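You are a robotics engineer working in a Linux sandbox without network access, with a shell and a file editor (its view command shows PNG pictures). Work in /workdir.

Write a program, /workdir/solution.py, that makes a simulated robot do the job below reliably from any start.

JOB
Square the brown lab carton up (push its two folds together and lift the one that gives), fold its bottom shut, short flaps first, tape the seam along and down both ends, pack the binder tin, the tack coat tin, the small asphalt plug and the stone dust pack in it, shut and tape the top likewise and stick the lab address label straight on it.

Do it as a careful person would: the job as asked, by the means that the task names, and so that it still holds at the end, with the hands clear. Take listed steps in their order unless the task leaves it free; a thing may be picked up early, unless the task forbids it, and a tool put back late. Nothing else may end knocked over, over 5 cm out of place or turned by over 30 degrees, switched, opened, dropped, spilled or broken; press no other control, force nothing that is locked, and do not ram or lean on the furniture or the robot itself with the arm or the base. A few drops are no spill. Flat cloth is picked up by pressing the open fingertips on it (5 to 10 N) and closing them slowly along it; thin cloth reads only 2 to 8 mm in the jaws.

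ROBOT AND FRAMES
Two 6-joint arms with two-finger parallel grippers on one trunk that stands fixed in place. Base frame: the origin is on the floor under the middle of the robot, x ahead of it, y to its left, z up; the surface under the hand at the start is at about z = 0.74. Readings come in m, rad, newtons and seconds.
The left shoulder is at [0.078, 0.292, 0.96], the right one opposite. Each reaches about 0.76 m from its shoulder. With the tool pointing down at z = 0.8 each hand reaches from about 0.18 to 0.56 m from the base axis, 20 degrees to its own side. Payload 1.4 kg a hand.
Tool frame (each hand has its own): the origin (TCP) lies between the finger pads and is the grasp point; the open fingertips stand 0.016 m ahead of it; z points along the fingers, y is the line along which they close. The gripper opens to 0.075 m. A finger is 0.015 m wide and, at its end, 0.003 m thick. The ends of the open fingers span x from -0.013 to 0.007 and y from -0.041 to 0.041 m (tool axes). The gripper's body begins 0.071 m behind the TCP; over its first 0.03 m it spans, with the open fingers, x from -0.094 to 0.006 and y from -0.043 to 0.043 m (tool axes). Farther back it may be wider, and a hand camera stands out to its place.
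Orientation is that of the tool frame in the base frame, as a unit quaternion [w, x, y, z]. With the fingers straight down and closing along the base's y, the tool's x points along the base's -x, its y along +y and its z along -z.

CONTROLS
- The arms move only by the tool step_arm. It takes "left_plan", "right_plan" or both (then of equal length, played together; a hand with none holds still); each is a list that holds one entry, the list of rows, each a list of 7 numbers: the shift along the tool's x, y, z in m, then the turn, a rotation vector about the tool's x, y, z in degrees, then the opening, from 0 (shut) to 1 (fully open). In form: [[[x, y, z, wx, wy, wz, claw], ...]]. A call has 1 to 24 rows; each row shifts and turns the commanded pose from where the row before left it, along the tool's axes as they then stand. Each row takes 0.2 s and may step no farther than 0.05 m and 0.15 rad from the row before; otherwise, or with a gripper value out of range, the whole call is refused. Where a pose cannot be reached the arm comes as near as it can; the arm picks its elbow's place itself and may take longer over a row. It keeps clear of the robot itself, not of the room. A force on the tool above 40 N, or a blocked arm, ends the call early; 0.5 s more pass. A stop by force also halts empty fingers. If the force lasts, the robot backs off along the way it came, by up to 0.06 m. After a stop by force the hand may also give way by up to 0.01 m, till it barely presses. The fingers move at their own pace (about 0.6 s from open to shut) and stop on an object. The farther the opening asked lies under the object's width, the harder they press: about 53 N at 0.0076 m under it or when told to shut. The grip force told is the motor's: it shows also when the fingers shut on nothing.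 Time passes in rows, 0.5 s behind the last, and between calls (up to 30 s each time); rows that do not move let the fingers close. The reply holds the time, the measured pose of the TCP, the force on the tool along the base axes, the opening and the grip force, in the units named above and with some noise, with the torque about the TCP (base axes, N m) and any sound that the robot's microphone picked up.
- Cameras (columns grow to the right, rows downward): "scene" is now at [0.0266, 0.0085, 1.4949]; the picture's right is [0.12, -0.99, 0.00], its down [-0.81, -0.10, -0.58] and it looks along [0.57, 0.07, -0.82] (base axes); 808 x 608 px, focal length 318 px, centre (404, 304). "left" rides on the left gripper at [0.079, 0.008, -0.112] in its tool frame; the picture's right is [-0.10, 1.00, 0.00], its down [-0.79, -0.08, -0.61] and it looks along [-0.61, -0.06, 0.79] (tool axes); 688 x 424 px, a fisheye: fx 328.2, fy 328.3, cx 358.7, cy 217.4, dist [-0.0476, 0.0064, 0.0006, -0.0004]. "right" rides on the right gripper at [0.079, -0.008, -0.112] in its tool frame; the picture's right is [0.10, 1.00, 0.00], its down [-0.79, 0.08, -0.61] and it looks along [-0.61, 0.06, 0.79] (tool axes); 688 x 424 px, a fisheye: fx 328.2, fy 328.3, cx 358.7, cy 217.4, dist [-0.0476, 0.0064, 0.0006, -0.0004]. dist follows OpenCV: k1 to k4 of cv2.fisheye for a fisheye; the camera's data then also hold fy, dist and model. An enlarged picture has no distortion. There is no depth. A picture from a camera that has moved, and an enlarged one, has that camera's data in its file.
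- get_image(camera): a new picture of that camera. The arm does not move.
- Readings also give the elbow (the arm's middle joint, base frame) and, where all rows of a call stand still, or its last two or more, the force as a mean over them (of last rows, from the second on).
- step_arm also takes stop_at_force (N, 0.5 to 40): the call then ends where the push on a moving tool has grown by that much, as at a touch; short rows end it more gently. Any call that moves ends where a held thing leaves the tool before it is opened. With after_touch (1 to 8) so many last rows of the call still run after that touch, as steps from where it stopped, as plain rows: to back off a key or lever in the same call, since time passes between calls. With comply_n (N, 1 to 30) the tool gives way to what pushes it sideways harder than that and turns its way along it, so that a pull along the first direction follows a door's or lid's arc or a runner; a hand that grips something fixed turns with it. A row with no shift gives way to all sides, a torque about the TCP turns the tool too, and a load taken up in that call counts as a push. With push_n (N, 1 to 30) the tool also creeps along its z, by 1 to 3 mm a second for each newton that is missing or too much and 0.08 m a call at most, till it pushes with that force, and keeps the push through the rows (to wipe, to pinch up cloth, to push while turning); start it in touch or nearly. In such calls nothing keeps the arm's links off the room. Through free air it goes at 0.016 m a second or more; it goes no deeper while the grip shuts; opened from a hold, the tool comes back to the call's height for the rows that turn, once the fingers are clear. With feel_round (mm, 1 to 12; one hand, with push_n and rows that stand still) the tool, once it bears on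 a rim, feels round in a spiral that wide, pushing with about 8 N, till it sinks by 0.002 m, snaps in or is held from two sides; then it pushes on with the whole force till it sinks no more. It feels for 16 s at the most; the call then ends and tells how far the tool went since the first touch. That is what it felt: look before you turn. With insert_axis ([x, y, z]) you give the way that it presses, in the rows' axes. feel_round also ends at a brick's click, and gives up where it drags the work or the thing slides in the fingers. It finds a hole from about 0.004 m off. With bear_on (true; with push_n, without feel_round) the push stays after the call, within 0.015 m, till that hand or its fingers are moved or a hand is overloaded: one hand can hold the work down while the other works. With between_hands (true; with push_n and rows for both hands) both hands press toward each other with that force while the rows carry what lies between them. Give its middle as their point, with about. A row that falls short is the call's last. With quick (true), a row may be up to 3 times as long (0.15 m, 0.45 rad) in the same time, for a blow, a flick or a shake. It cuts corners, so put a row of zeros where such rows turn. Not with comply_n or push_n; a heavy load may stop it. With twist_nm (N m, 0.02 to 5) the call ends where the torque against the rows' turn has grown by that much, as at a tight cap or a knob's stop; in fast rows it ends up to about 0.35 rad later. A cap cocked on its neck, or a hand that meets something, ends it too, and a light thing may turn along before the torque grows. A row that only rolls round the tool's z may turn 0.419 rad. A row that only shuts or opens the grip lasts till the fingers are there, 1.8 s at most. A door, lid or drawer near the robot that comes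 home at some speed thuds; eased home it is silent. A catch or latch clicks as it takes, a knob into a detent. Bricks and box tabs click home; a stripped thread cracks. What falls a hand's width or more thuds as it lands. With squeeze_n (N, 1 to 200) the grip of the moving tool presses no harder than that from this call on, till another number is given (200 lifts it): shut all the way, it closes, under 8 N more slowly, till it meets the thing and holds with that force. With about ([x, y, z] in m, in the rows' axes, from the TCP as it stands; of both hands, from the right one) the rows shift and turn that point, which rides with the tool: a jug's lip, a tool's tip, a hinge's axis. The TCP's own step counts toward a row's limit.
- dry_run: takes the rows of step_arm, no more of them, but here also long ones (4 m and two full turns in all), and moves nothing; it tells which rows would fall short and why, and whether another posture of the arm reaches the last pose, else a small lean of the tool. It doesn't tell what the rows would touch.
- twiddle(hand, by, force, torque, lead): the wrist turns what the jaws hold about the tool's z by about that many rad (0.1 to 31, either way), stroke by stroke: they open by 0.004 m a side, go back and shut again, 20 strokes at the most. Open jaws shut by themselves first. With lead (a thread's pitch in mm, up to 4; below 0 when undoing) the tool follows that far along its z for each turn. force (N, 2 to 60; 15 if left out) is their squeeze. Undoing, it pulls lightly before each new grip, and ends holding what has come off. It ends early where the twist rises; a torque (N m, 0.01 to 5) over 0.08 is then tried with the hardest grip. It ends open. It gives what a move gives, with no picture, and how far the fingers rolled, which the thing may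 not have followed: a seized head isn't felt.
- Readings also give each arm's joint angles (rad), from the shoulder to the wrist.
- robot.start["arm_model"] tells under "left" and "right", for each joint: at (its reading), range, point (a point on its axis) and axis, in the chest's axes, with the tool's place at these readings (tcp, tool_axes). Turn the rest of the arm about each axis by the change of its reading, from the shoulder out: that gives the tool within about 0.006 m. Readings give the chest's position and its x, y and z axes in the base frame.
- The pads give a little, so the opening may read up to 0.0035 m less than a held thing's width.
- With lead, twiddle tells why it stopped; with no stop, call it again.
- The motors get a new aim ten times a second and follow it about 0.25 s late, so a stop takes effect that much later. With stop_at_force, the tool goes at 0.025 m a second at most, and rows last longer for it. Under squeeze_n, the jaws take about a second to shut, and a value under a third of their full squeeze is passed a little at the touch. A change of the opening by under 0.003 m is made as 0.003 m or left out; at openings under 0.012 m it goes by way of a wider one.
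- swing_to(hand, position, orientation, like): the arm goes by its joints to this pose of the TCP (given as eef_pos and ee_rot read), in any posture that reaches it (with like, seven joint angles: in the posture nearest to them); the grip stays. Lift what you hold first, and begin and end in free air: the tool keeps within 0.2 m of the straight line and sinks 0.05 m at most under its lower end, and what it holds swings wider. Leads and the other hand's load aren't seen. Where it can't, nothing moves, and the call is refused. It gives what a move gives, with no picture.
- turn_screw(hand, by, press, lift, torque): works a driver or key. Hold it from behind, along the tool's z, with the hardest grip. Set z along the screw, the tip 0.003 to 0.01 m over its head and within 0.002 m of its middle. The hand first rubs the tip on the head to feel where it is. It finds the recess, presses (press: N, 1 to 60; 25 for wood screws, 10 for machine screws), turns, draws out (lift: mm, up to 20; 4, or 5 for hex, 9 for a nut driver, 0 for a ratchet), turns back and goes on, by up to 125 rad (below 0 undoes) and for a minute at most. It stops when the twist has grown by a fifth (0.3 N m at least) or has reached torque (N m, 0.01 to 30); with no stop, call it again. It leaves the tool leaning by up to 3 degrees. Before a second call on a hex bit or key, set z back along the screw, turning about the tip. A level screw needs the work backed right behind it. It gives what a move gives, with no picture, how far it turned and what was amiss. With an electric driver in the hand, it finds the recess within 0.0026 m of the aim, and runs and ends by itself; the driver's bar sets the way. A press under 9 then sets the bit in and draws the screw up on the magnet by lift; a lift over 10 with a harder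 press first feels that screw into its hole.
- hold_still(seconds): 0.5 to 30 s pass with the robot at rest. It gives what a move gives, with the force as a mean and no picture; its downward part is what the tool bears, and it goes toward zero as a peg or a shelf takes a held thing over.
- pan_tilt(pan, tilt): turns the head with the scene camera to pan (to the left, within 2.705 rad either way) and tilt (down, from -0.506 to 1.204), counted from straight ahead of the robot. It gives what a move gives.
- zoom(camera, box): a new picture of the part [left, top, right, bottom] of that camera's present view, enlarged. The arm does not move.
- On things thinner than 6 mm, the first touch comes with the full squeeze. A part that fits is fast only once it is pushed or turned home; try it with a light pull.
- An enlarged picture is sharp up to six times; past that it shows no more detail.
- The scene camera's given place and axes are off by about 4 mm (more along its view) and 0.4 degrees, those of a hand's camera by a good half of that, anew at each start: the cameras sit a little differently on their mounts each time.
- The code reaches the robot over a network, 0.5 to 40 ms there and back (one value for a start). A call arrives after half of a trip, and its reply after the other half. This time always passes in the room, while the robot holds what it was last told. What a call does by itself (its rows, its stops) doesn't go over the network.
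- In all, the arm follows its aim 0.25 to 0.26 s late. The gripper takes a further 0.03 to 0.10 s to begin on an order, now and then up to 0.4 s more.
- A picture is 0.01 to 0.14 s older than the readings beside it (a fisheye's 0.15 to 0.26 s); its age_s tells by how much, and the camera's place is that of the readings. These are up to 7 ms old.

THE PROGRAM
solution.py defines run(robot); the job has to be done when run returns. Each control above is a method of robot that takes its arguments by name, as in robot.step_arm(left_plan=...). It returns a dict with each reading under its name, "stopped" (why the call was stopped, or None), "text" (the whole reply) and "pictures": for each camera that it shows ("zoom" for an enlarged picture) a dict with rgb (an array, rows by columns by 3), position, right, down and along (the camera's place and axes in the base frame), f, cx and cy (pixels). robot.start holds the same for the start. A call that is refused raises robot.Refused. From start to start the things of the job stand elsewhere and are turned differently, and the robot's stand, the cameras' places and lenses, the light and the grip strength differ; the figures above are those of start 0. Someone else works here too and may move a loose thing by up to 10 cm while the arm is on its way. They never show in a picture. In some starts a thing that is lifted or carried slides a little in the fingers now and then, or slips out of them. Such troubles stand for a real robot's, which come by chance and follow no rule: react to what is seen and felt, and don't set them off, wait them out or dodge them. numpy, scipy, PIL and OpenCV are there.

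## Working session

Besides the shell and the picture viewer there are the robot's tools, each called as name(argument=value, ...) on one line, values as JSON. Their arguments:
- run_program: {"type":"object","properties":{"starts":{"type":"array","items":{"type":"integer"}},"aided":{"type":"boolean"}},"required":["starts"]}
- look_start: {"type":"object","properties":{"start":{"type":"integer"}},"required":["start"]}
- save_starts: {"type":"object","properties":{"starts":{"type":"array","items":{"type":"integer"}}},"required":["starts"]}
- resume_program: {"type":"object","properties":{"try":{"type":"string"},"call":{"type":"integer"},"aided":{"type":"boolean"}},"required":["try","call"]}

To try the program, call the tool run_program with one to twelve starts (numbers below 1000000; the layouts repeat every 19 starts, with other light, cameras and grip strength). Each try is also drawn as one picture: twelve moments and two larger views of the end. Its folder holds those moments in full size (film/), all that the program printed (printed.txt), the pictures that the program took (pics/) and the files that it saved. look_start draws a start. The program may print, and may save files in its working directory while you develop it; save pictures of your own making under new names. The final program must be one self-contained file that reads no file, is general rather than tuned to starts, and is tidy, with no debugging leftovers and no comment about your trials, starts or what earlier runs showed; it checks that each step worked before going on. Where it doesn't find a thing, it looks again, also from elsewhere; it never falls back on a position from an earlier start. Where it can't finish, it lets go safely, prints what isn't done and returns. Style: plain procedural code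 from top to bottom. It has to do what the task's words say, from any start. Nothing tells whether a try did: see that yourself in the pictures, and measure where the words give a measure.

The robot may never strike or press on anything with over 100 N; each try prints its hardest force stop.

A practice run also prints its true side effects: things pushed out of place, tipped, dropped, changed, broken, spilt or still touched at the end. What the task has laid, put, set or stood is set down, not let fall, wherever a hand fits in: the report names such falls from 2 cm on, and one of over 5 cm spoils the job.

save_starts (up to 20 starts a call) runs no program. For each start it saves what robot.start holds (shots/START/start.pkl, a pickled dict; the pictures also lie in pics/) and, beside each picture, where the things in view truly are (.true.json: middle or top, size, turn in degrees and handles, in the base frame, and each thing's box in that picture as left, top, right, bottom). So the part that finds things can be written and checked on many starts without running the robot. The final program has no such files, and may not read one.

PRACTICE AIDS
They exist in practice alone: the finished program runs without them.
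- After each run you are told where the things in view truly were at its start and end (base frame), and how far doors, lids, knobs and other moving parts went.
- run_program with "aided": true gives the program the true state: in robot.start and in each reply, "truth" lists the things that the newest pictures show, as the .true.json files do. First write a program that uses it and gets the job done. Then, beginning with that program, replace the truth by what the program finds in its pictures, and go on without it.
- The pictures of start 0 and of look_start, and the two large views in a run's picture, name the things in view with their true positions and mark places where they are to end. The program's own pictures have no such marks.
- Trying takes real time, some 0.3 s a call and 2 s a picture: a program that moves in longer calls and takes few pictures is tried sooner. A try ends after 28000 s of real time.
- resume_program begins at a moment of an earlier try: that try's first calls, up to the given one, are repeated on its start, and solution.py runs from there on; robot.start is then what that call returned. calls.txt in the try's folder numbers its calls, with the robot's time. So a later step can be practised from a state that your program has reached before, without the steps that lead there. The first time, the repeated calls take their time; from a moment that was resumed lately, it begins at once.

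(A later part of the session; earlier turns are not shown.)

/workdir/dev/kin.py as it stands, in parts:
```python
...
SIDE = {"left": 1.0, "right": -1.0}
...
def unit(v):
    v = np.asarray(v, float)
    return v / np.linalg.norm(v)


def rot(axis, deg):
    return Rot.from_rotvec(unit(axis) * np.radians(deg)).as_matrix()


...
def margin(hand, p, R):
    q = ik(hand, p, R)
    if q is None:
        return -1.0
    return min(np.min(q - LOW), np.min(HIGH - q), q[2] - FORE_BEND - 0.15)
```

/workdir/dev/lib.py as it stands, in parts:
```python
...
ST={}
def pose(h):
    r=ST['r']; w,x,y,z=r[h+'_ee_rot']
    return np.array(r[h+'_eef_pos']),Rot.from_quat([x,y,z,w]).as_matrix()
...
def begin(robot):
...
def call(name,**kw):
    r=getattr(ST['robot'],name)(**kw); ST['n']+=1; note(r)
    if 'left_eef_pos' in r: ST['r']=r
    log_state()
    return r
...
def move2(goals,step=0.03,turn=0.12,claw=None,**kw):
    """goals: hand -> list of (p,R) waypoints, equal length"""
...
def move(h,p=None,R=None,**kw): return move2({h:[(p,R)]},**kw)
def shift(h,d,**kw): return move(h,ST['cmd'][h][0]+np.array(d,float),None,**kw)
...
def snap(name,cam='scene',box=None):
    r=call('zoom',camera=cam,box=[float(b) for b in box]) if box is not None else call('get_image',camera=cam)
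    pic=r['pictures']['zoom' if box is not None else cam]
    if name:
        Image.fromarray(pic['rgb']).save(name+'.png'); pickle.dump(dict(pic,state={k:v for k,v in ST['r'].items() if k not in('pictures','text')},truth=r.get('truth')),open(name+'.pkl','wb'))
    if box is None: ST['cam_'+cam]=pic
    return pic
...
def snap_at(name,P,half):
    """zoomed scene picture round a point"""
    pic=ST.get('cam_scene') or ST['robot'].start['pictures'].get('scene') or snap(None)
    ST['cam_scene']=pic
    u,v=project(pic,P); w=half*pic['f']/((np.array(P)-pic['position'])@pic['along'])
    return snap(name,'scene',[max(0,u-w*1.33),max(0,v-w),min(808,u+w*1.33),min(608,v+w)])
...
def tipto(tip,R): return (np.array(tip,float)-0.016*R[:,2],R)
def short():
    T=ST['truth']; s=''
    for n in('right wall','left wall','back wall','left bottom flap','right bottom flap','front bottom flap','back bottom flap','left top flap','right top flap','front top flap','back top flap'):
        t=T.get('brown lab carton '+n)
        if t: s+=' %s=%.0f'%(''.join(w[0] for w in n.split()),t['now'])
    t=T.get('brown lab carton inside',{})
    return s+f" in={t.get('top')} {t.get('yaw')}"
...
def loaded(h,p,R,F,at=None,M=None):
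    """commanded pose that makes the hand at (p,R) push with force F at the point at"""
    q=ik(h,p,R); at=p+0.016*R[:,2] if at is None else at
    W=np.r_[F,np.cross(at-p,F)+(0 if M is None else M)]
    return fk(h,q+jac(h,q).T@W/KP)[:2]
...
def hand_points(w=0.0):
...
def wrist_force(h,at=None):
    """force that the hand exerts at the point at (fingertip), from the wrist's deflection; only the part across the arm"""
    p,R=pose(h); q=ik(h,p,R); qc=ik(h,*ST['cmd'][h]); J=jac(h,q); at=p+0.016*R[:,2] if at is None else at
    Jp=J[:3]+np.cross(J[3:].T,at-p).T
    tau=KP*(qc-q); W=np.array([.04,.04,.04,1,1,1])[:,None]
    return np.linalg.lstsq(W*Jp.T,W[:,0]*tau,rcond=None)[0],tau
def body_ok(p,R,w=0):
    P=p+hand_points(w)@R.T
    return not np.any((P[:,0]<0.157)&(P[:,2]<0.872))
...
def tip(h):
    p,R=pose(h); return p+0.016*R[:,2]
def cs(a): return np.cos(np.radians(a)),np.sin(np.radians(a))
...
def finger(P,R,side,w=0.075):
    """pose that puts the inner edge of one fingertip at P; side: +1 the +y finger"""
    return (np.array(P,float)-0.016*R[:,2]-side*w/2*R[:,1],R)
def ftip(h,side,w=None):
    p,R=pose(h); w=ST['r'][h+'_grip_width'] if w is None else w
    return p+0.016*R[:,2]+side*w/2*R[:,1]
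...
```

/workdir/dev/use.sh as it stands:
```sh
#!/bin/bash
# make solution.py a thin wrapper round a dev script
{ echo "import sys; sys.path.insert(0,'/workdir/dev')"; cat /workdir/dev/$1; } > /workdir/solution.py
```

run_program(starts=[9], aided=true)

```text
start 9: the program ran to its end; ended at 58 s after 53 calls; force stops 0; side effects: lc carton is still touched; lc carton right is still touched; lc carton back is still touched; picture: runs/039_start9/film.png
truly, at the start (base frame, m): binder tin middle [0.692, 0.063, 0.758], turned -178.0 degrees; brown lab carton inside top [0.415, 0.135, 0.828], turned -90.0 degrees; tack coat tin middle [0.658, -0.103, 0.758], turned 163.0 degrees; small asphalt plug middle [0.718, -0.337, 0.759], turned -10.0 degrees; stone dust pack middle [0.635, 0.306, 0.757], turned -151.0 degrees; lab address label middle [0.455, 0.38, 0.815], turned -90.0 degrees; brown lab carton back bottom flap middle [0.366, -0.035, 0.752], turned to 0.0 degrees (shut 90.0, open 0.0); brown lab carton back wall middle [0.46, -0.035, 0.752], turned to 178.0 degrees (shut 90.0, open 0.0); brown lab carton left bottom flap middle [0.37, 0.175, 0.749], turned to 0.0 degrees (shut 90.0, open 0.0); brown lab carton front bottom flap middle [0.366, 0.135, 0.742], turned to 0.0 degrees (shut 90.0, open 0.0); brown lab carton left wall middle [0.46, 0.175, 0.749], turned to 2.0 degrees (shut 90.0, open 0.0); label feeder middle [0.481, 0.38, 0.777], turned -90.0 degrees; brown lab carton back top flap middle [0.554, -0.035, 0.752], turned to 0.0 degrees (shut 90.0, open 0.0); red tape gun middle [0.466, -0.271, 0.769], turned 10.0 degrees; brown lab carton left top flap middle [0.55, 0.175, 0.749], turned to 0.0 degrees (shut 90.0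, open 0.0); brown lab carton front top flap middle [0.554, 0.135, 0.742], turned to 0.0 degrees (shut 90.0, open 0.0)
truly, at the end (base frame, m): binder tin middle [0.692, 0.063, 0.758], turned -178.0 degrees; brown lab carton inside top [0.392, 0.048, 0.832], turned -91.0 degrees; tack coat tin middle [0.658, -0.103, 0.758], turned 163.0 degrees; small asphalt plug middle [0.718, -0.337, 0.759], turned -10.0 degrees; stone dust pack middle [0.635, 0.306, 0.757], turned -151.0 degrees; lab address label middle [0.455, 0.38, 0.815], turned -90.0 degrees; brown lab carton left wall middle [0.436, 0.09, 0.766], turned to 11.6 degrees (shut 90.0, open 0.0); brown lab carton right wall middle [0.432, -0.161, 0.761], turned to 11.6 degrees (shut 90.0, open 0.0); brown lab carton left top flap middle [0.525, 0.089, 0.764], turned to 0.0 degrees (shut 90.0, open 0.0); brown lab carton left bottom flap middle [0.346, 0.091, 0.768], turned to 0.0 degrees (shut 90.0, open 0.0); brown lab carton back wall middle [0.433, -0.119, 0.782], turned to 168.4 degrees (shut 90.0, open 0.0); brown lab carton right bottom flap middle [0.342, -0.16, 0.763], turned to -0.0 degrees (shut 90.0, open 0.0); brown lab carton back top flap middle [0.527, -0.12, 0.78], turned to 0.0 degrees (shut 90.0, open 0.0); brown lab carton front top flap middle [0.528, 0.047, 0.743], turned to 0.5 degrees (shut 90.0, open 0.0); brown lab carton back bottom flap middle [0.34, -0.117, 0.784], turned to 0.0 degrees (shut 90.0, open 0.0); brown lab carton front bottom flap middle [0.341, 0.049, 0.747], turned to 0.0 degrees (shut 90.0, open 0.0)
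truly, parts that move: brown lab carton back bottom flap turns from 90 (shut) to 0 (open) degrees: 0 at the start, 0 to 0 on the way, 0 at the end; brown lab carton back wall turns from 90 (shut) to 0 (open) degrees: 178 at the start, 168.4 to 178 on the way, 168.4 at the end; brown lab carton left bottom flap turns from 90 (shut) to 0 (open) degrees: 0 at the start, 0 to 0 on the way, 0 at the end; brown lab carton front bottom flap turns from 90 (shut) to 0 (open) degrees: 0 at the start, 0 to 0 on the way, 0 at the end; brown lab carton left wall turns from 90 (shut) to 0 (open) degrees: 2 at the start, 2 to 11.6 on the way, 11.6 at the end; brown lab carton back top flap turns from 90 (shut) to 0 (open) degrees: 0 at the start, 0 to 0 on the way, 0 at the end; brown lab carton left top flap turns from 90 (shut) to 0 (open) degrees: 0 at the start, 0 to 0 on the way, 0 at the end; brown lab carton front top flap turns from 90 (shut) to 0 (open) degrees: 0 at the start, 0 to 0.5 on the way, 0.5 at the end
[9] grip t=10.2 rt=23 | r p=[ 0.3939 -0.3015  0.7725] e=[0.5 0.2 0.6] er=[ 0.2 -0.2  0.2] F=[1.8, -0.2, 1.4] w=0.0217 
[11] lift t=13.2 rt=31 | r p=[ 0.3814 -0.3026  0.8107] e=[-12.   -0.9 -11.2] er=[-0.1  2.9 -0. ] F=[0.5, -0.4, -5.1] w=0.0217 
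[-0.07, 0.31, -0.04] 55.3
{'centre': [0.454, -0.274, 0.802], 'yaw': 9.0, 'tilt': 3}
{'centre': [0.466, -0.437, 0.769], 'yaw': 10.0, 'tilt': 0}
[22] press t=27.0 rt=63 | l p=[0.4605 0.1742 0.7673] e=[ 1.  -0.8  8.3] er=[-0.5 -0.3  0.1] F=[-9.1, 2.6, 5.1] w=0.0 | r p=[ 0.4605 -0.0742  0.7684] e=[1.  0.8 9.4] er=[ 0.3 -0.3 -0. ] F=[-6.5, -2.8, 5.0] w=0.0 
[23] drag t=29.5 rt=70 | l p=[0.4316 0.075  0.7682] e=[3.6 5.  9.2] er=[ 0.7 -0.8 -0.1] F=[-6.5, 5.1, 3.8] w=0.0 | r p=[ 0.4348 -0.1711  0.768 ] e=[6.8 8.9 9. ] er=[ 1.8 -1.4 -0. ] F=[3.6, 2.0, 4.2] w=0.0 
[-0.025 -0.09   0.   ] [-0.03 -0.1   0.  ] -90.0
{'feeder': 0.014, 'label': 0.03, 'gun': 0.548, 'items': 0.062} {'feeder': 0.582, 'label': 0.604, 'gun': 0.016, 'items': 0.158}
touch [-0.0162 -0.0012  0.0049] [0.0216 0.0016 0.0037]
[-0.3  0.5  0.4] [0.5 0.1 1.2] [0.0021 0.0004 0.0014] [-0.0049  0.      0.0062] 0.4513
[-0.4  0.4  0.5] [0.6 0.3 1.4] [0.0066 0.0018 0.0012] [-0.0113 -0.0008  0.006 ] 0.4404
[-0.4  0.5  0.5] [0.5 0.3 1.3] [0.0108 0.0022 0.0009] [-0.0173 -0.0002  0.007 ] 0.4302
[-0.6  0.6  0.8] [0.6 0.1 1.4] [ 0.0147  0.0011 -0.0001] [-0.0232  0.0002  0.0066] 0.4204
[-0.4  0.6  0.6] [0.2 0.1 1.1] [0.0171 0.0012 0.0001] [-0.026   0.0005  0.0067] 0.4152
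[ 0.3  0.6 -0. ] [-0.7  0.1  0.9] [0.0176 0.0012 0.0002] [-0.0269  0.0006  0.0057] 0.414
[ 1.5  0.8 -0.8] [-1.9  0.1  0.9] [0.0177 0.0014 0.0004] [-0.0284  0.0008  0.0055] 0.4127
4 0 [ 3.8  0.1 -1. ] [-4.3  0.   0.6] [ 0.0002 -0.0005 -0.0001] [-0.     -0.0005 -0.0001] 2.0 [0.435, -0.121, 0.751] 
8 0.0 [ 7.6  0.3 -0.9] [-7.9 -0.   0.7] [ 0.0015 -0.0005  0.0001] [-0.0019 -0.0006  0.0002] 2.0 [0.435, -0.121, 0.751] 
10 0.015 [ 9.5  0.5 -0.8] [-8.5 -0.1  2.5] [ 0.002  -0.0006  0.0004] [-0.0026 -0.0016  0.0095] 2.0 [0.434, -0.121, 0.757] 
10 0.035 [ 9.3  0.3 -0.3] [-8.  -0.1  2.6] [ 0.0023 -0.0005  0.0007] [-0.0033 -0.0035  0.0285] 2.0 [0.433, -0.121, 0.771] 
14 0.035 [12.9  0.2  0.3] [-11.9  -0.1   1. ] [ 0.0038 -0.0004  0.0013] [-0.0066 -0.0029  0.0326] 11.6 [0.433, -0.119, 0.782]
```

```bash
cd /workdir; tail -2 runs/039_start9/calls.txt; cat > dev/e17.py <<'E'
from lib import *
def run(robot):
    begin(robot); V=ST['V']; F=V['F']; u,v,_=F; TL,TR=V['TL'],V['TR']
    def go(a,f):
        k=np.clip((a-30)/50,0,1); s=0.06*k*u
        RL=rot(v,-20*k)@V['RL']; RR=V['RR']
        A=TL+s+0.001*Z; C=TR+s+0.17*((cs(a)[0]-1)*u+(cs(a)[1]-0.035)*Z); d=unit(C-A)
        move2({'left':[loaded('left',*finger(A,RL,-1,0.006),f*d-1*Z)],'right':[loaded('right',*finger(C,RR,1,0.006),-f*d)]},step=0.01); snap(None)
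        T=ST['truth']
        print(a,(F@wrist_force('left')[0]).round(1),(F@wrist_force('right')[0]).round(1),ST['r']['left_force'],ST['r']['right_force'],F@(ftip('left',-1,0.006)-A),F@(ftip('right',1,0.006)-C),T['brown lab carton left wall']['now'],T['brown lab carton back wall']['centre'],ST['r']['stopped'] or '')
    for a in(20,30,45,60,75,90,100,110): go(a,11 if a<50 else 9)
    snap_at('a',TL+0.15*u+0.08*Z,0.25)
    a0=110
    for f in(6,4,2,0): go(110,f)
    for a in(100,90,80): go(a,0)
    move2({'left':[(ST['cmd']['left'][0]-0.03*u+0.01*Z,None)],'right':[(ST['cmd']['right'][0]+0.03*u+0.04*Z,None)]}); snap(None); print(short())
    call('hold_still',seconds=10); snap('b'); print(short())
E
dev/use.sh e17.py; python3 dev/mock.py dev/e17.py 039_start9 58 2>&1 | grep "MOCK\|Error\|line\|log" | head
```

```text
52 58.1 s step_arm
53 58.1 s get_image
   MOCK call 24 left feeder 0.001 [0.4368 0.1259 0.7444]
   MOCK call 26 left feeder 0.001 [0.4368 0.1259 0.7444]
   MOCK call 28 left feeder 0.001 [0.4368 0.1259 0.7444]
   MOCK call 30 left feeder 0.001 [0.4368 0.1259 0.7444]
   MOCK call 32 left feeder 0.002 [0.4368 0.1409 0.7494]
```

resume_program(try="039_start9", call=53, aided=true)

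```text
start 9: the program ran to its end; ended at 87 s after 35 calls; force stops 0; side effects: lc label feed is still touched; picture: runs/040_start9/film.png
truly, at the start (base frame, m): binder tin middle [0.692, 0.063, 0.758], turned -178.0 degrees; brown lab carton inside top [0.415, 0.135, 0.828], turned -90.0 degrees; tack coat tin middle [0.658, -0.103, 0.758], turned 163.0 degrees; small asphalt plug middle [0.718, -0.337, 0.759], turned -10.0 degrees; stone dust pack middle [0.635, 0.306, 0.757], turned -151.0 degrees; lab address label middle [0.455, 0.38, 0.815], turned -90.0 degrees; brown lab carton back bottom flap middle [0.366, -0.035, 0.752], turned to 0.0 degrees (shut 90.0, open 0.0); brown lab carton back wall middle [0.46, -0.035, 0.752], turned to 178.0 degrees (shut 90.0, open 0.0); brown lab carton left bottom flap middle [0.37, 0.175, 0.749], turned to 0.0 degrees (shut 90.0, open 0.0); brown lab carton front bottom flap middle [0.366, 0.135, 0.742], turned to 0.0 degrees (shut 90.0, open 0.0); brown lab carton left wall middle [0.46, 0.175, 0.749], turned to 2.0 degrees (shut 90.0, open 0.0); label feeder middle [0.481, 0.38, 0.777], turned -90.0 degrees; brown lab carton back top flap middle [0.554, -0.035, 0.752], turned to 0.0 degrees (shut 90.0, open 0.0); red tape gun middle [0.466, -0.271, 0.769], turned 10.0 degrees; brown lab carton left top flap middle [0.55, 0.175, 0.749], turned to 0.0 degrees (shut 90.0, open 0.0); brown lab carton front top flap middle [0.554, 0.135, 0.742], turned to 0.0 degrees (shut 90.0, open 0.0)
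truly, at the end (base frame, m): brown lab carton middle [0.43, -0.029, 0.742], turned -90.0 degrees; binder tin middle [0.692, 0.063, 0.758], turned -178.0 degrees; brown lab carton inside top [0.386, -0.029, 0.828], turned -90.0 degrees; tack coat tin middle [0.658, -0.103, 0.758], turned 163.0 degrees; small asphalt plug middle [0.718, -0.337, 0.759], turned -10.0 degrees; stone dust pack middle [0.635, 0.306, 0.757], turned -151.0 degrees; lab address label middle [0.455, 0.38, 0.815], turned -90.0 degrees; brown lab carton back wall middle [0.431, -0.107, 0.896], turned to 117.6 degrees (shut 90.0, open 0.0); brown lab carton left wall middle [0.43, 0.059, 0.82], turned to 62.4 degrees (shut 90.0, open 0.0); brown lab carton right wall middle [0.431, -0.195, 0.818], turned to 62.4 degrees (shut 90.0, open 0.0); brown lab carton back top flap middle [0.524, -0.107, 0.896], turned to 0.0 degrees (shut 90.0, open 0.0); brown lab carton left top flap middle [0.52, 0.059, 0.82], turned to 0.0 degrees (shut 90.0, open 0.0); brown lab carton left bottom flap middle [0.341, 0.059, 0.82], turned to 0.0 degrees (shut 90.0, open 0.0); brown lab carton back bottom flap middle [0.337, -0.107, 0.896], turned to 0.0 degrees (shut 90.0, open 0.0); brown lab carton right top flap middle [0.52, -0.195, 0.818], turned to 0.1 degrees (shut 90.0, open 0.0); brown lab carton right bottom flap middle [0.341, -0.195, 0.818], turned to -0.0 degrees (shut 90.0, open 0.0)
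truly, parts that move: brown lab carton back bottom flap turns from 90 (shut) to 0 (open) degrees: 0 at the start, 0 to 0 on the way, 0 at the end; brown lab carton back wall turns from 90 (shut) to 0 (open) degrees: 178 at the start, 52.5 to 178 on the way, 117.6 at the end; brown lab carton left bottom flap turns from 90 (shut) to 0 (open) degrees: 0 at the start, 0 to 0 on the way, 0 at the end; brown lab carton front bottom flap turns from 90 (shut) to 0 (open) degrees: 0 at the start, 0 to 0 on the way, 0 at the end; brown lab carton left wall turns from 90 (shut) to 0 (open) degrees: 2 at the start, 2 to 127.5 on the way, 62.4 at the end; brown lab carton back top flap turns from 90 (shut) to 0 (open) degrees: 0 at the start, 0 to 0 on the way, 0 at the end; brown lab carton left top flap turns from 90 (shut) to 0 (open) degrees: 0 at the start, 0 to 0 on the way, 0 at the end; brown lab carton front top flap turns from 90 (shut) to 0 (open) degrees: 0 at the start, 0 to 0.8 on the way, 0.8 at the end
20 [9.9 0.3 0.7] [-9.7 -0.   1.4] [-2.1, 9.7, 0.5] [-0.6, -11.5, -0.2] [ 0.0027 -0.0007 -0.0003] [ 0.0011 -0.0028 -0.0077] 16.0 [0.434, -0.116, 0.794] 
30 [9.8 0.3 1.4] [-10.4   0.1  -0.7] [0.3, 10.4, 0.0] [-0.4, -11.1, 2.1] [ 0.003  -0.0007  0.    ] [ 0.0012 -0.0017 -0.0048] 27.4 [0.434, -0.104, 0.824] 
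45 [11.5  0.7  1.4] [-9.4 -0.1 -2.8] [6.5, 10.2, -3.0] [6.4, -9.2, 4.3] [-0.0013  0.0001  0.0011] [-0.0046 -0.0005  0.0002] 44.9 [0.434, -0.088, 0.866] 
60 [9.6 0.5 1.7] [-6.3 -0.5 -3.6] [3.4, 9.6, -2.4] [0.1, -6.7, 6.4] [-0.0019  0.0008  0.0012] [-0.0081 -0.0009  0.0036] 61.7 [0.435, -0.066, 0.896] 
75 [4.  0.2 2.6] [-3.1 -0.2 -4.3] [0.5, 4.4, -0.3] [-3.2, -1.8, 4.1] [ 0.0123 -0.0025  0.0114] [-0.0232 -0.0029  0.0103] 89.3 [0.433, -0.028, 0.922] 
90 [ 0.7 -0.8  2.1] [-0.6 -0.5 -2.3] [1.8, 2.3, -0.6] [-2.9, -1.1, 1.8] [ 0.0163 -0.003   0.0177] [-0.0247 -0.0039  0.0031] 107.4 [0.433, 0.01, 0.922] 
100 [ 0.4 -0.8  2.5] [-0.2 -0.3 -1.6] [0.8, 1.5, -1.7] [-5.0, -2.2, 2.0] [ 0.0163 -0.0031  0.0177] [-0.0233 -0.0046 -0.0014] 117.0 [0.433, 0.037, 0.913] 
110 [ 0.6 -0.1  1.8] [ 0.1 -0.4 -1.1] [-2.5, -0.1, -0.2] [-2.7, -0.6, 0.9] [ 0.0173 -0.0036  0.0202] [-0.0202 -0.0062 -0.0056] 127.5 [0.433, 0.062, 0.902] 
110 [-0.8  0.1  1.2] [ 1.3 -0.2  0.1] [-4.3, -0.7, 0.1] [7.5, 2.1, -0.1] [ 0.014  -0.0033  0.0132] [-0.0167 -0.0046 -0.0052] 125.6 [0.432, 0.062, 0.898] 
110 [-1.5  0.1  1.4] [ 1.7 -0.   1.1] [-8.9, -2.5, 3.0] [-0.7, 0.9, -0.2] [ 0.0099 -0.0055  0.0046] [-0.0136 -0.0042 -0.0056] 122.5 [0.431, 0.061, 0.894] 
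110 [-1.7 -0.1  0.7] [1.9 0.2 1.1] [-3.3, -1.3, 3.9] [0.6, 0.4, -0.7] [ 0.0055 -0.0039  0.0003] [-0.0079 -0.0042 -0.0047] 120.0 [0.431, 0.056, 0.893] 
110 [-2.6  0.4 -0.7] [ 1.3 -0.1  1.4] [-0.3, -1.5, 1.9] [4.5, 1.5, 0.0] [ 0.0051 -0.0039 -0.0002] [-0.0017 -0.0026 -0.0034] 117.8 [0.431, 0.051, 0.896] 
100 [-2.7  0.4 -0.7] [ 0.9 -0.1  1.7] [-0.1, -0.2, 1.9] [2.3, 1.1, 0.0] [ 0.0052 -0.0038 -0.0001] [-0.0006 -0.001  -0.0045] 107.5 [0.431, 0.022, 0.908] 
90 [-2.9  0.2 -0.6] [ 0.7 -0.1  1.9] [-0.2, -1.4, 2.2] [7.7, 0.6, -1.2] [ 0.0052 -0.0039 -0.0001] [ 0.0001 -0.0005 -0.0051] 97.2 [0.431, -0.007, 0.914] 
80 [-2.9  0.2 -0.6] [ 0.6 -0.2  1.9] [1.0, -0.3, 1.7] [7.0, 0.9, 1.7] [ 0.0051 -0.0039 -0.0001] [-0.0003 -0.0005 -0.0045] 87.2 [0.431, -0.037, 0.915] 
 rw=67 lw=67 bw=113 lbf=0 rbf=-0 fbf=0 bbf=0 ltf=0 rtf=0 ftf=1 btf=0 in=[0.386, -0.029, 0.828] -90.0
 rw=62 lw=62 bw=118 lbf=0 rbf=-0 fbf=0 bbf=0 ltf=0 rtf=0 ftf=1 btf=0 in=[0.386, -0.029, 0.828] -90.0
```

```bash
cd /workdir; sed -n 66,72p runs/040_start9/calls.txt; cat > dev/e18.py <<'E'
from lib import *
def run(robot):
    begin(robot); V=ST['V']; F=V['F']; u,v,_=F; TL,TR=V['TL'],V['TR']; RR=V['RR']
    ang=lambda: (snap(None),ST['truth']['brown lab carton left wall']['now'],ST['truth']['brown lab carton inside']['top'])[1:]
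    def go(a,fr,ft,R=RR):
        C=TR+0.06*u+0.17*((cs(a)[0]-1)*u+(cs(a)[1]-0.035)*Z); n=cs(a)[0]*u+cs(a)[1]*Z; t=-cs(a)[1]*u+cs(a)[0]*Z
        return loaded('right',*finger(C+0.003*Z,R,1,0.006),-fr*n+ft*t)
    pl,Rl=pose('left')
    move2({'right':[go(122,3,3)],'left':[(pl+0.003*Z,Rl)]},step=0.008); print(ang())
    move2({'left':[(pl-0.05*u+0.04*Z,Rl),(pl-0.13*u+0.13*Z,Rl)]},step=0.015); print(ang())
    for a in(130,140,150):
        move('right',*go(a,3,3),step=0.01); print(a,ang(),(F@wrist_force('right')[0]).round(1),ST['r']['right_force'])
    for a in(140,125,110,100,90,80):
        move('right',*go(a,1,0),step=0.015); print(a,ang(),(F@wrist_force('right')[0]).round(1),ST['r']['right_force'])
    shift('right',0.03*u+0.03*Z); print(ang())
    for k in range(3): call('hold_still',seconds=10); print(ang())
E
dev/use.sh e18.py
```

```text
66 66.8 s step_arm
67 66.9 s get_image
68 68.0 s step_arm
69 68.1 s get_image
70 68.1 s zoom
71 69.4 s step_arm
72 69.4 s get_image
```

resume_program(try="040_start9", call=69, aided=true)

```text
start 9: the program ran to its end; ended at 116 s after 30 calls; force stops 0; side effects: lc carton back is still touched; picture: runs/041_start9/film.png
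truly, at the start (base frame, m): binder tin middle [0.692, 0.063, 0.758], turned -178.0 degrees; brown lab carton inside top [0.415, 0.135, 0.828], turned -90.0 degrees; tack coat tin middle [0.658, -0.103, 0.758], turned 163.0 degrees; small asphalt plug middle [0.718, -0.337, 0.759], turned -10.0 degrees; stone dust pack middle [0.635, 0.306, 0.757], turned -151.0 degrees; lab address label middle [0.455, 0.38, 0.815], turned -90.0 degrees; brown lab carton back bottom flap middle [0.366, -0.035, 0.752], turned to 0.0 degrees (shut 90.0, open 0.0); brown lab carton back wall middle [0.46, -0.035, 0.752], turned to 178.0 degrees (shut 90.0, open 0.0); brown lab carton left bottom flap middle [0.37, 0.175, 0.749], turned to 0.0 degrees (shut 90.0, open 0.0); brown lab carton front bottom flap middle [0.366, 0.135, 0.742], turned to 0.0 degrees (shut 90.0, open 0.0); brown lab carton left wall middle [0.46, 0.175, 0.749], turned to 2.0 degrees (shut 90.0, open 0.0); label feeder middle [0.481, 0.38, 0.777], turned -90.0 degrees; brown lab carton back top flap middle [0.554, -0.035, 0.752], turned to 0.0 degrees (shut 90.0, open 0.0); red tape gun middle [0.466, -0.271, 0.769], turned 10.0 degrees; brown lab carton left top flap middle [0.55, 0.175, 0.749], turned to 0.0 degrees (shut 90.0, open 0.0); brown lab carton front top flap middle [0.554, 0.135, 0.742], turned to 0.0 degrees (shut 90.0, open 0.0)
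truly, at the end (base frame, m): brown lab carton middle [0.439, 0.008, 0.742], turned -88.0 degrees; binder tin middle [0.692, 0.063, 0.758], turned -178.0 degrees; brown lab carton inside top [0.394, 0.006, 0.828], turned -88.0 degrees; tack coat tin middle [0.658, -0.103, 0.758], turned 163.0 degrees; small asphalt plug middle [0.718, -0.337, 0.759], turned -10.0 degrees; stone dust pack middle [0.635, 0.306, 0.757], turned -151.0 degrees; lab address label middle [0.455, 0.38, 0.815], turned -90.0 degrees; brown lab carton left wall middle [0.432, 0.184, 0.812], turned to 125.7 degrees (shut 90.0, open 0.0); brown lab carton left top flap middle [0.522, 0.187, 0.812], turned to -0.0 degrees (shut 90.0, open 0.0); brown lab carton back wall middle [0.435, 0.107, 0.883], turned to 54.3 degrees (shut 90.0, open 0.0); brown lab carton left bottom flap middle [0.342, 0.18, 0.812], turned to -0.0 degrees (shut 90.0, open 0.0); brown lab carton back top flap middle [0.529, 0.111, 0.883], turned to 0.0 degrees (shut 90.0, open 0.0); brown lab carton back bottom flap middle [0.341, 0.103, 0.883], turned to 0.0 degrees (shut 90.0, open 0.0); brown lab carton right wall middle [0.442, -0.069, 0.814], turned to 125.7 degrees (shut 90.0, open 0.0); label feeder middle [0.481, 0.38, 0.777], turned -90.0 degrees; brown lab carton right bottom flap middle [0.352, -0.073, 0.814], turned to 0.0 degrees (shut 90.0, open 0.0)
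truly, parts that move: brown lab carton back bottom flap turns from 90 (shut) to 0 (open) degrees: 0 at the start, 0 to 0 on the way, 0 at the end; brown lab carton back wall turns from 90 (shut) to 0 (open) degrees: 178 at the start, 45 to 178 on the way, 54.3 at the end; brown lab carton left bottom flap turns from 90 (shut) to 0 (open) degrees: 0 at the start, 0 to 0 on the way, -0 at the end; brown lab carton front bottom flap turns from 90 (shut) to 0 (open) degrees: 0 at the start, 0 to 0 on the way, 0 at the end; brown lab carton left wall turns from 90 (shut) to 0 (open) degrees: 2 at the start, 2 to 135 on the way, 125.7 at the end; brown lab carton back top flap turns from 90 (shut) to 0 (open) degrees: 0 at the start, 0 to 0 on the way, 0 at the end; brown lab carton left top flap turns from 90 (shut) to 0 (open) degrees: 0 at the start, 0 to 0 on the way, -0 at the end; brown lab carton front top flap turns from 90 (shut) to 0 (open) degrees: 0 at the start, 0 to 0.8 on the way, 0.8 at the end
(132.7, [0.386, -0.035, 0.837])
(129.3, [0.386, -0.031, 0.828])
130 (135.0, [0.388, -0.028, 0.828]) [-0.8 -0.1 -2.2] [-4.7, -2.8, 2.7]
140 (135.0, [0.391, -0.012, 0.828]) [-3.6 -0.3 -8.2] [-3.9, -3.4, 7.6]
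150 (135.0, [0.395, 0.006, 0.828]) [ -6.7   0.7 -14.4] [-2.9, -5.7, 14.1]
140 (134.5, [0.395, 0.006, 0.828]) [-0.2 -0.2 -3. ] [-0.4, -0.1, 2.1]
125 (126.0, [0.394, 0.006, 0.828]) [1.4 0.1 1.7] [-5.4, -0.5, -0.6]
110 (126.0, [0.394, 0.006, 0.828]) [ 1.  -0.2  1.9] [4.4, 1.3, 0.4]
100 (126.0, [0.394, 0.006, 0.828]) [ 1.  -0.3  2.2] [3.1, 0.5, -0.5]
90 (126.0, [0.394, 0.006, 0.829]) [ 0.7 -0.   1.6] [10.7, 2.7, 0.3]
80 (126.0, [0.394, 0.006, 0.828]) [ 0.6 -0.1  2. ] [8.7, 1.1, 0.6]
(125.9, [0.394, 0.006, 0.828])
(125.8, [0.394, 0.006, 0.828])
(125.7, [0.394, 0.006, 0.828])
(125.7, [0.394, 0.006, 0.828])
```

```bash
cd /workdir; tail -1 runs/041_start9/calls.txt; cat > dev/e18.py <<'E'
from lib import *
def run(robot):
    begin(robot)
    ang=lambda: (snap(None),ST['r']['time'],ST['truth']['brown lab carton left wall']['now'])[1:]
    print(tip('left'),tip('right'))
    move2({'left':[(ST['cmd']['left'][0]+[0,0.04,0.1],None)],'right':[(ST['cmd']['right'][0]+[0,-0.12,0.03],None)]},step=0.04); print(ang())
    for k in(0.5,1,2,4,8,15,30): call('hold_still',seconds=k); print(ang())
E
dev/use.sh e18.py
```

```text
99 115.8 s get_image
```

resume_program(try="041_start9", call=99, aided=true)

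```text
start 9: the program crashed; ended at 117 s after 1 calls; force stops 0; side effects: none; picture: runs/042_start9/film.png
truly, at the start (base frame, m): binder tin middle [0.692, 0.063, 0.758], turned -178.0 degrees; brown lab carton inside top [0.415, 0.135, 0.828], turned -90.0 degrees; tack coat tin middle [0.658, -0.103, 0.758], turned 163.0 degrees; small asphalt plug middle [0.718, -0.337, 0.759], turned -10.0 degrees; stone dust pack middle [0.635, 0.306, 0.757], turned -151.0 degrees; lab address label middle [0.455, 0.38, 0.815], turned -90.0 degrees; brown lab carton back bottom flap middle [0.366, -0.035, 0.752], turned to 0.0 degrees (shut 90.0, open 0.0); brown lab carton back wall middle [0.46, -0.035, 0.752], turned to 178.0 degrees (shut 90.0, open 0.0); brown lab carton left bottom flap middle [0.37, 0.175, 0.749], turned to 0.0 degrees (shut 90.0, open 0.0); brown lab carton front bottom flap middle [0.366, 0.135, 0.742], turned to 0.0 degrees (shut 90.0, open 0.0); brown lab carton left wall middle [0.46, 0.175, 0.749], turned to 2.0 degrees (shut 90.0, open 0.0); label feeder middle [0.481, 0.38, 0.777], turned -90.0 degrees; brown lab carton back top flap middle [0.554, -0.035, 0.752], turned to 0.0 degrees (shut 90.0, open 0.0); red tape gun middle [0.466, -0.271, 0.769], turned 10.0 degrees; brown lab carton left top flap middle [0.55, 0.175, 0.749], turned to 0.0 degrees (shut 90.0, open 0.0); brown lab carton front top flap middle [0.554, 0.135, 0.742], turned to 0.0 degrees (shut 90.0, open 0.0)
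truly, at the end (base frame, m): brown lab carton middle [0.439, 0.008, 0.742], turned -88.0 degrees; binder tin middle [0.692, 0.063, 0.758], turned -178.0 degrees; tack coat tin middle [0.658, -0.103, 0.758], turned 163.0 degrees; small asphalt plug middle [0.718, -0.337, 0.759], turned -10.0 degrees; stone dust pack middle [0.635, 0.306, 0.757], turned -151.0 degrees; lab address label middle [0.455, 0.38, 0.815], turned -90.0 degrees; brown lab carton left wall middle [0.433, 0.145, 0.828], turned to 97.2 degrees (shut 90.0, open 0.0); brown lab carton left top flap middle [0.523, 0.149, 0.828], turned to -0.0 degrees (shut 90.0, open 0.0); brown lab carton left bottom flap middle [0.343, 0.141, 0.828], turned to -0.0 degrees (shut 90.0, open 0.0); label feeder middle [0.481, 0.38, 0.777], turned -90.0 degrees; brown lab carton right wall middle [0.444, -0.108, 0.828], turned to 97.2 degrees (shut 90.0, open 0.0); brown lab carton back wall middle [0.438, 0.029, 0.914], turned to 82.8 degrees (shut 90.0, open 0.0); brown lab carton right bottom flap middle [0.354, -0.112, 0.828], turned to 0.0 degrees (shut 90.0, open 0.0); brown lab carton right top flap middle [0.534, -0.105, 0.828], turned to 0.1 degrees (shut 90.0, open 0.0); brown lab carton back top flap middle [0.532, 0.033, 0.914], turned to 0.0 degrees (shut 90.0, open 0.0); brown lab carton back bottom flap middle [0.344, 0.025, 0.914], turned to 0.0 degrees (shut 90.0, open 0.0)
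truly, parts that move: brown lab carton back bottom flap turns from 90 (shut) to 0 (open) degrees: 0 at the start, 0 to 0 on the way, 0 at the end; brown lab carton back wall turns from 90 (shut) to 0 (open) degrees: 178 at the start, 45 to 178 on the way, 82.8 at the end; brown lab carton left bottom flap turns from 90 (shut) to 0 (open) degrees: 0 at the start, 0 to 0 on the way, -0 at the end; brown lab carton front bottom flap turns from 90 (shut) to 0 (open) degrees: 0 at the start, 0 to 0 on the way, 0 at the end; brown lab carton left wall turns from 90 (shut) to 0 (open) degrees: 2 at the start, 2 to 135 on the way, 97.2 at the end; brown lab carton back top flap turns from 90 (shut) to 0 (open) degrees: 0 at the start, 0 to 0 on the way, 0 at the end; brown lab carton left top flap turns from 90 (shut) to 0 (open) degrees: 0 at the start, 0 to 0 on the way, -0 at the end; brown lab carton front top flap turns from 90 (shut) to 0 (open) degrees: 0 at the start, 0 to 0 on the way, 0 at the end
[0.4328 0.2212 0.8859] [ 0.4351 -0.1962  0.9332]
Traceback (most recent call last):
  File "solution.py", line 7, in run
    move2({'left':[(ST['cmd']['left'][0]+[0,0.04,0.1],None)],'right':[(ST['cmd']['right'][0]+[0,-0.12,0.03],None)]},step=0.04); print(ang())
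    ~~~~~^^^^^^^^^^^^^^^^^^^^^^^^^^^^^^^^^^^^^^^^^^^^^^^^^^^^^^^^^^^^^^^^^^^^^^^^^^^^^^^^^^^^^^^^^^^^^^^^^^^^^^^^^^^^^^^^^^^^^
  File "/workdir/dev/lib.py", line 80, in move2
    return play(paths,**kw)
  File "/workdir/dev/lib.py", line 62, in play
    raise RuntimeError([l for l in r['text'].split('\n') if 'out of reach' in l])
RuntimeError: ['left hand out of reach, approached as far as the arm can: row 2 (row 2: joint 4 at its end (1 is at the shoulder); short by 0.029 m and 0.017 rad)']
```

```bash
cd /workdir
cat > /tmp/t.py <<'E'
import sys; sys.path.insert(0,'/workdir/dev')
from lib import *
u=-Y; v=X
def hold(h,ga,ph,cam):
    s=SIDE[h]; n=s*u; w=-cs(ph)[0]*Z+cs(ph)[1]*v
    z=cs(ga)[0]*n+cs(ga)[1]*w; x=cam*(cs(ga)[1]*n-cs(ga)[0]*w)
    return np.column_stack([x,np.cross(z,x),z])
for cam in(1,-1):
  for ga in(20,30,40,48):
    if cam<0 and ga>33: continue
    for cx in(0.30,0.36,0.42):
      s=''
      for z in(0.825,0.876,0.94):
        s+=' | '
        for ph in range(105,-61,-15):
            R=hold('left',ga,ph,cam); p=tipto([cx,0.129,z],R)
            P=p[0]+hand_points(0.05)@R.T
            m=margin('left',*p); s+='.' if m<0.03 else 'B' if not body_ok(*p,0.05) else 'T' if P[:,2].min()<0.745 else '#'
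      print(cam,ga,cx,s)
print(list(range(105,-61,-15)))
E
python3 /tmp/t.py
```

```text
1 20 0.3  | ...#TT##TTTT | ...######### | ..#########.
1 20 0.36  | ...#TT##TTTT | ..#########. | ..#########.
1 20 0.42  | ..##TT##TTT. | ..#########. | .#########..
1 30 0.3  | ....######## | ...######### | ..#########.
1 30 0.36  | ...######### | ...########. | ..########..
1 30 0.42  | ...########. | ..########.. | ..########..
1 40 0.3  | ....######## | ....#######. | ...#######..
1 40 0.36  | ...########. | ...########. | ..########..
1 40 0.42  | ...#######.. | ..########.. | ..#######...
1 48 0.3  | .....####### | ....#######. | ....######..
1 48 0.36  | ....#######. | ...#######.. | ..########..
1 48 0.42  | ...#######.. | ...#######.. | ..#######...
-1 20 0.3  | .....####### | ....#######. | ....#######.
-1 20 0.36  | ....#######. | ...########. | ..########..
-1 20 0.42  | ...#######.. | ...#######.. | ..#######...
-1 30 0.3  | .....####### | .....######. | ....######..
-1 30 0.36  | ....#######. | ...#######.. | ...#######..
-1 30 0.42  | ...#######.. | ...#######.. | ..#######...
[105, 90, 75, 60, 45, 30, 15, 0, -15, -30, -45, -60]
```

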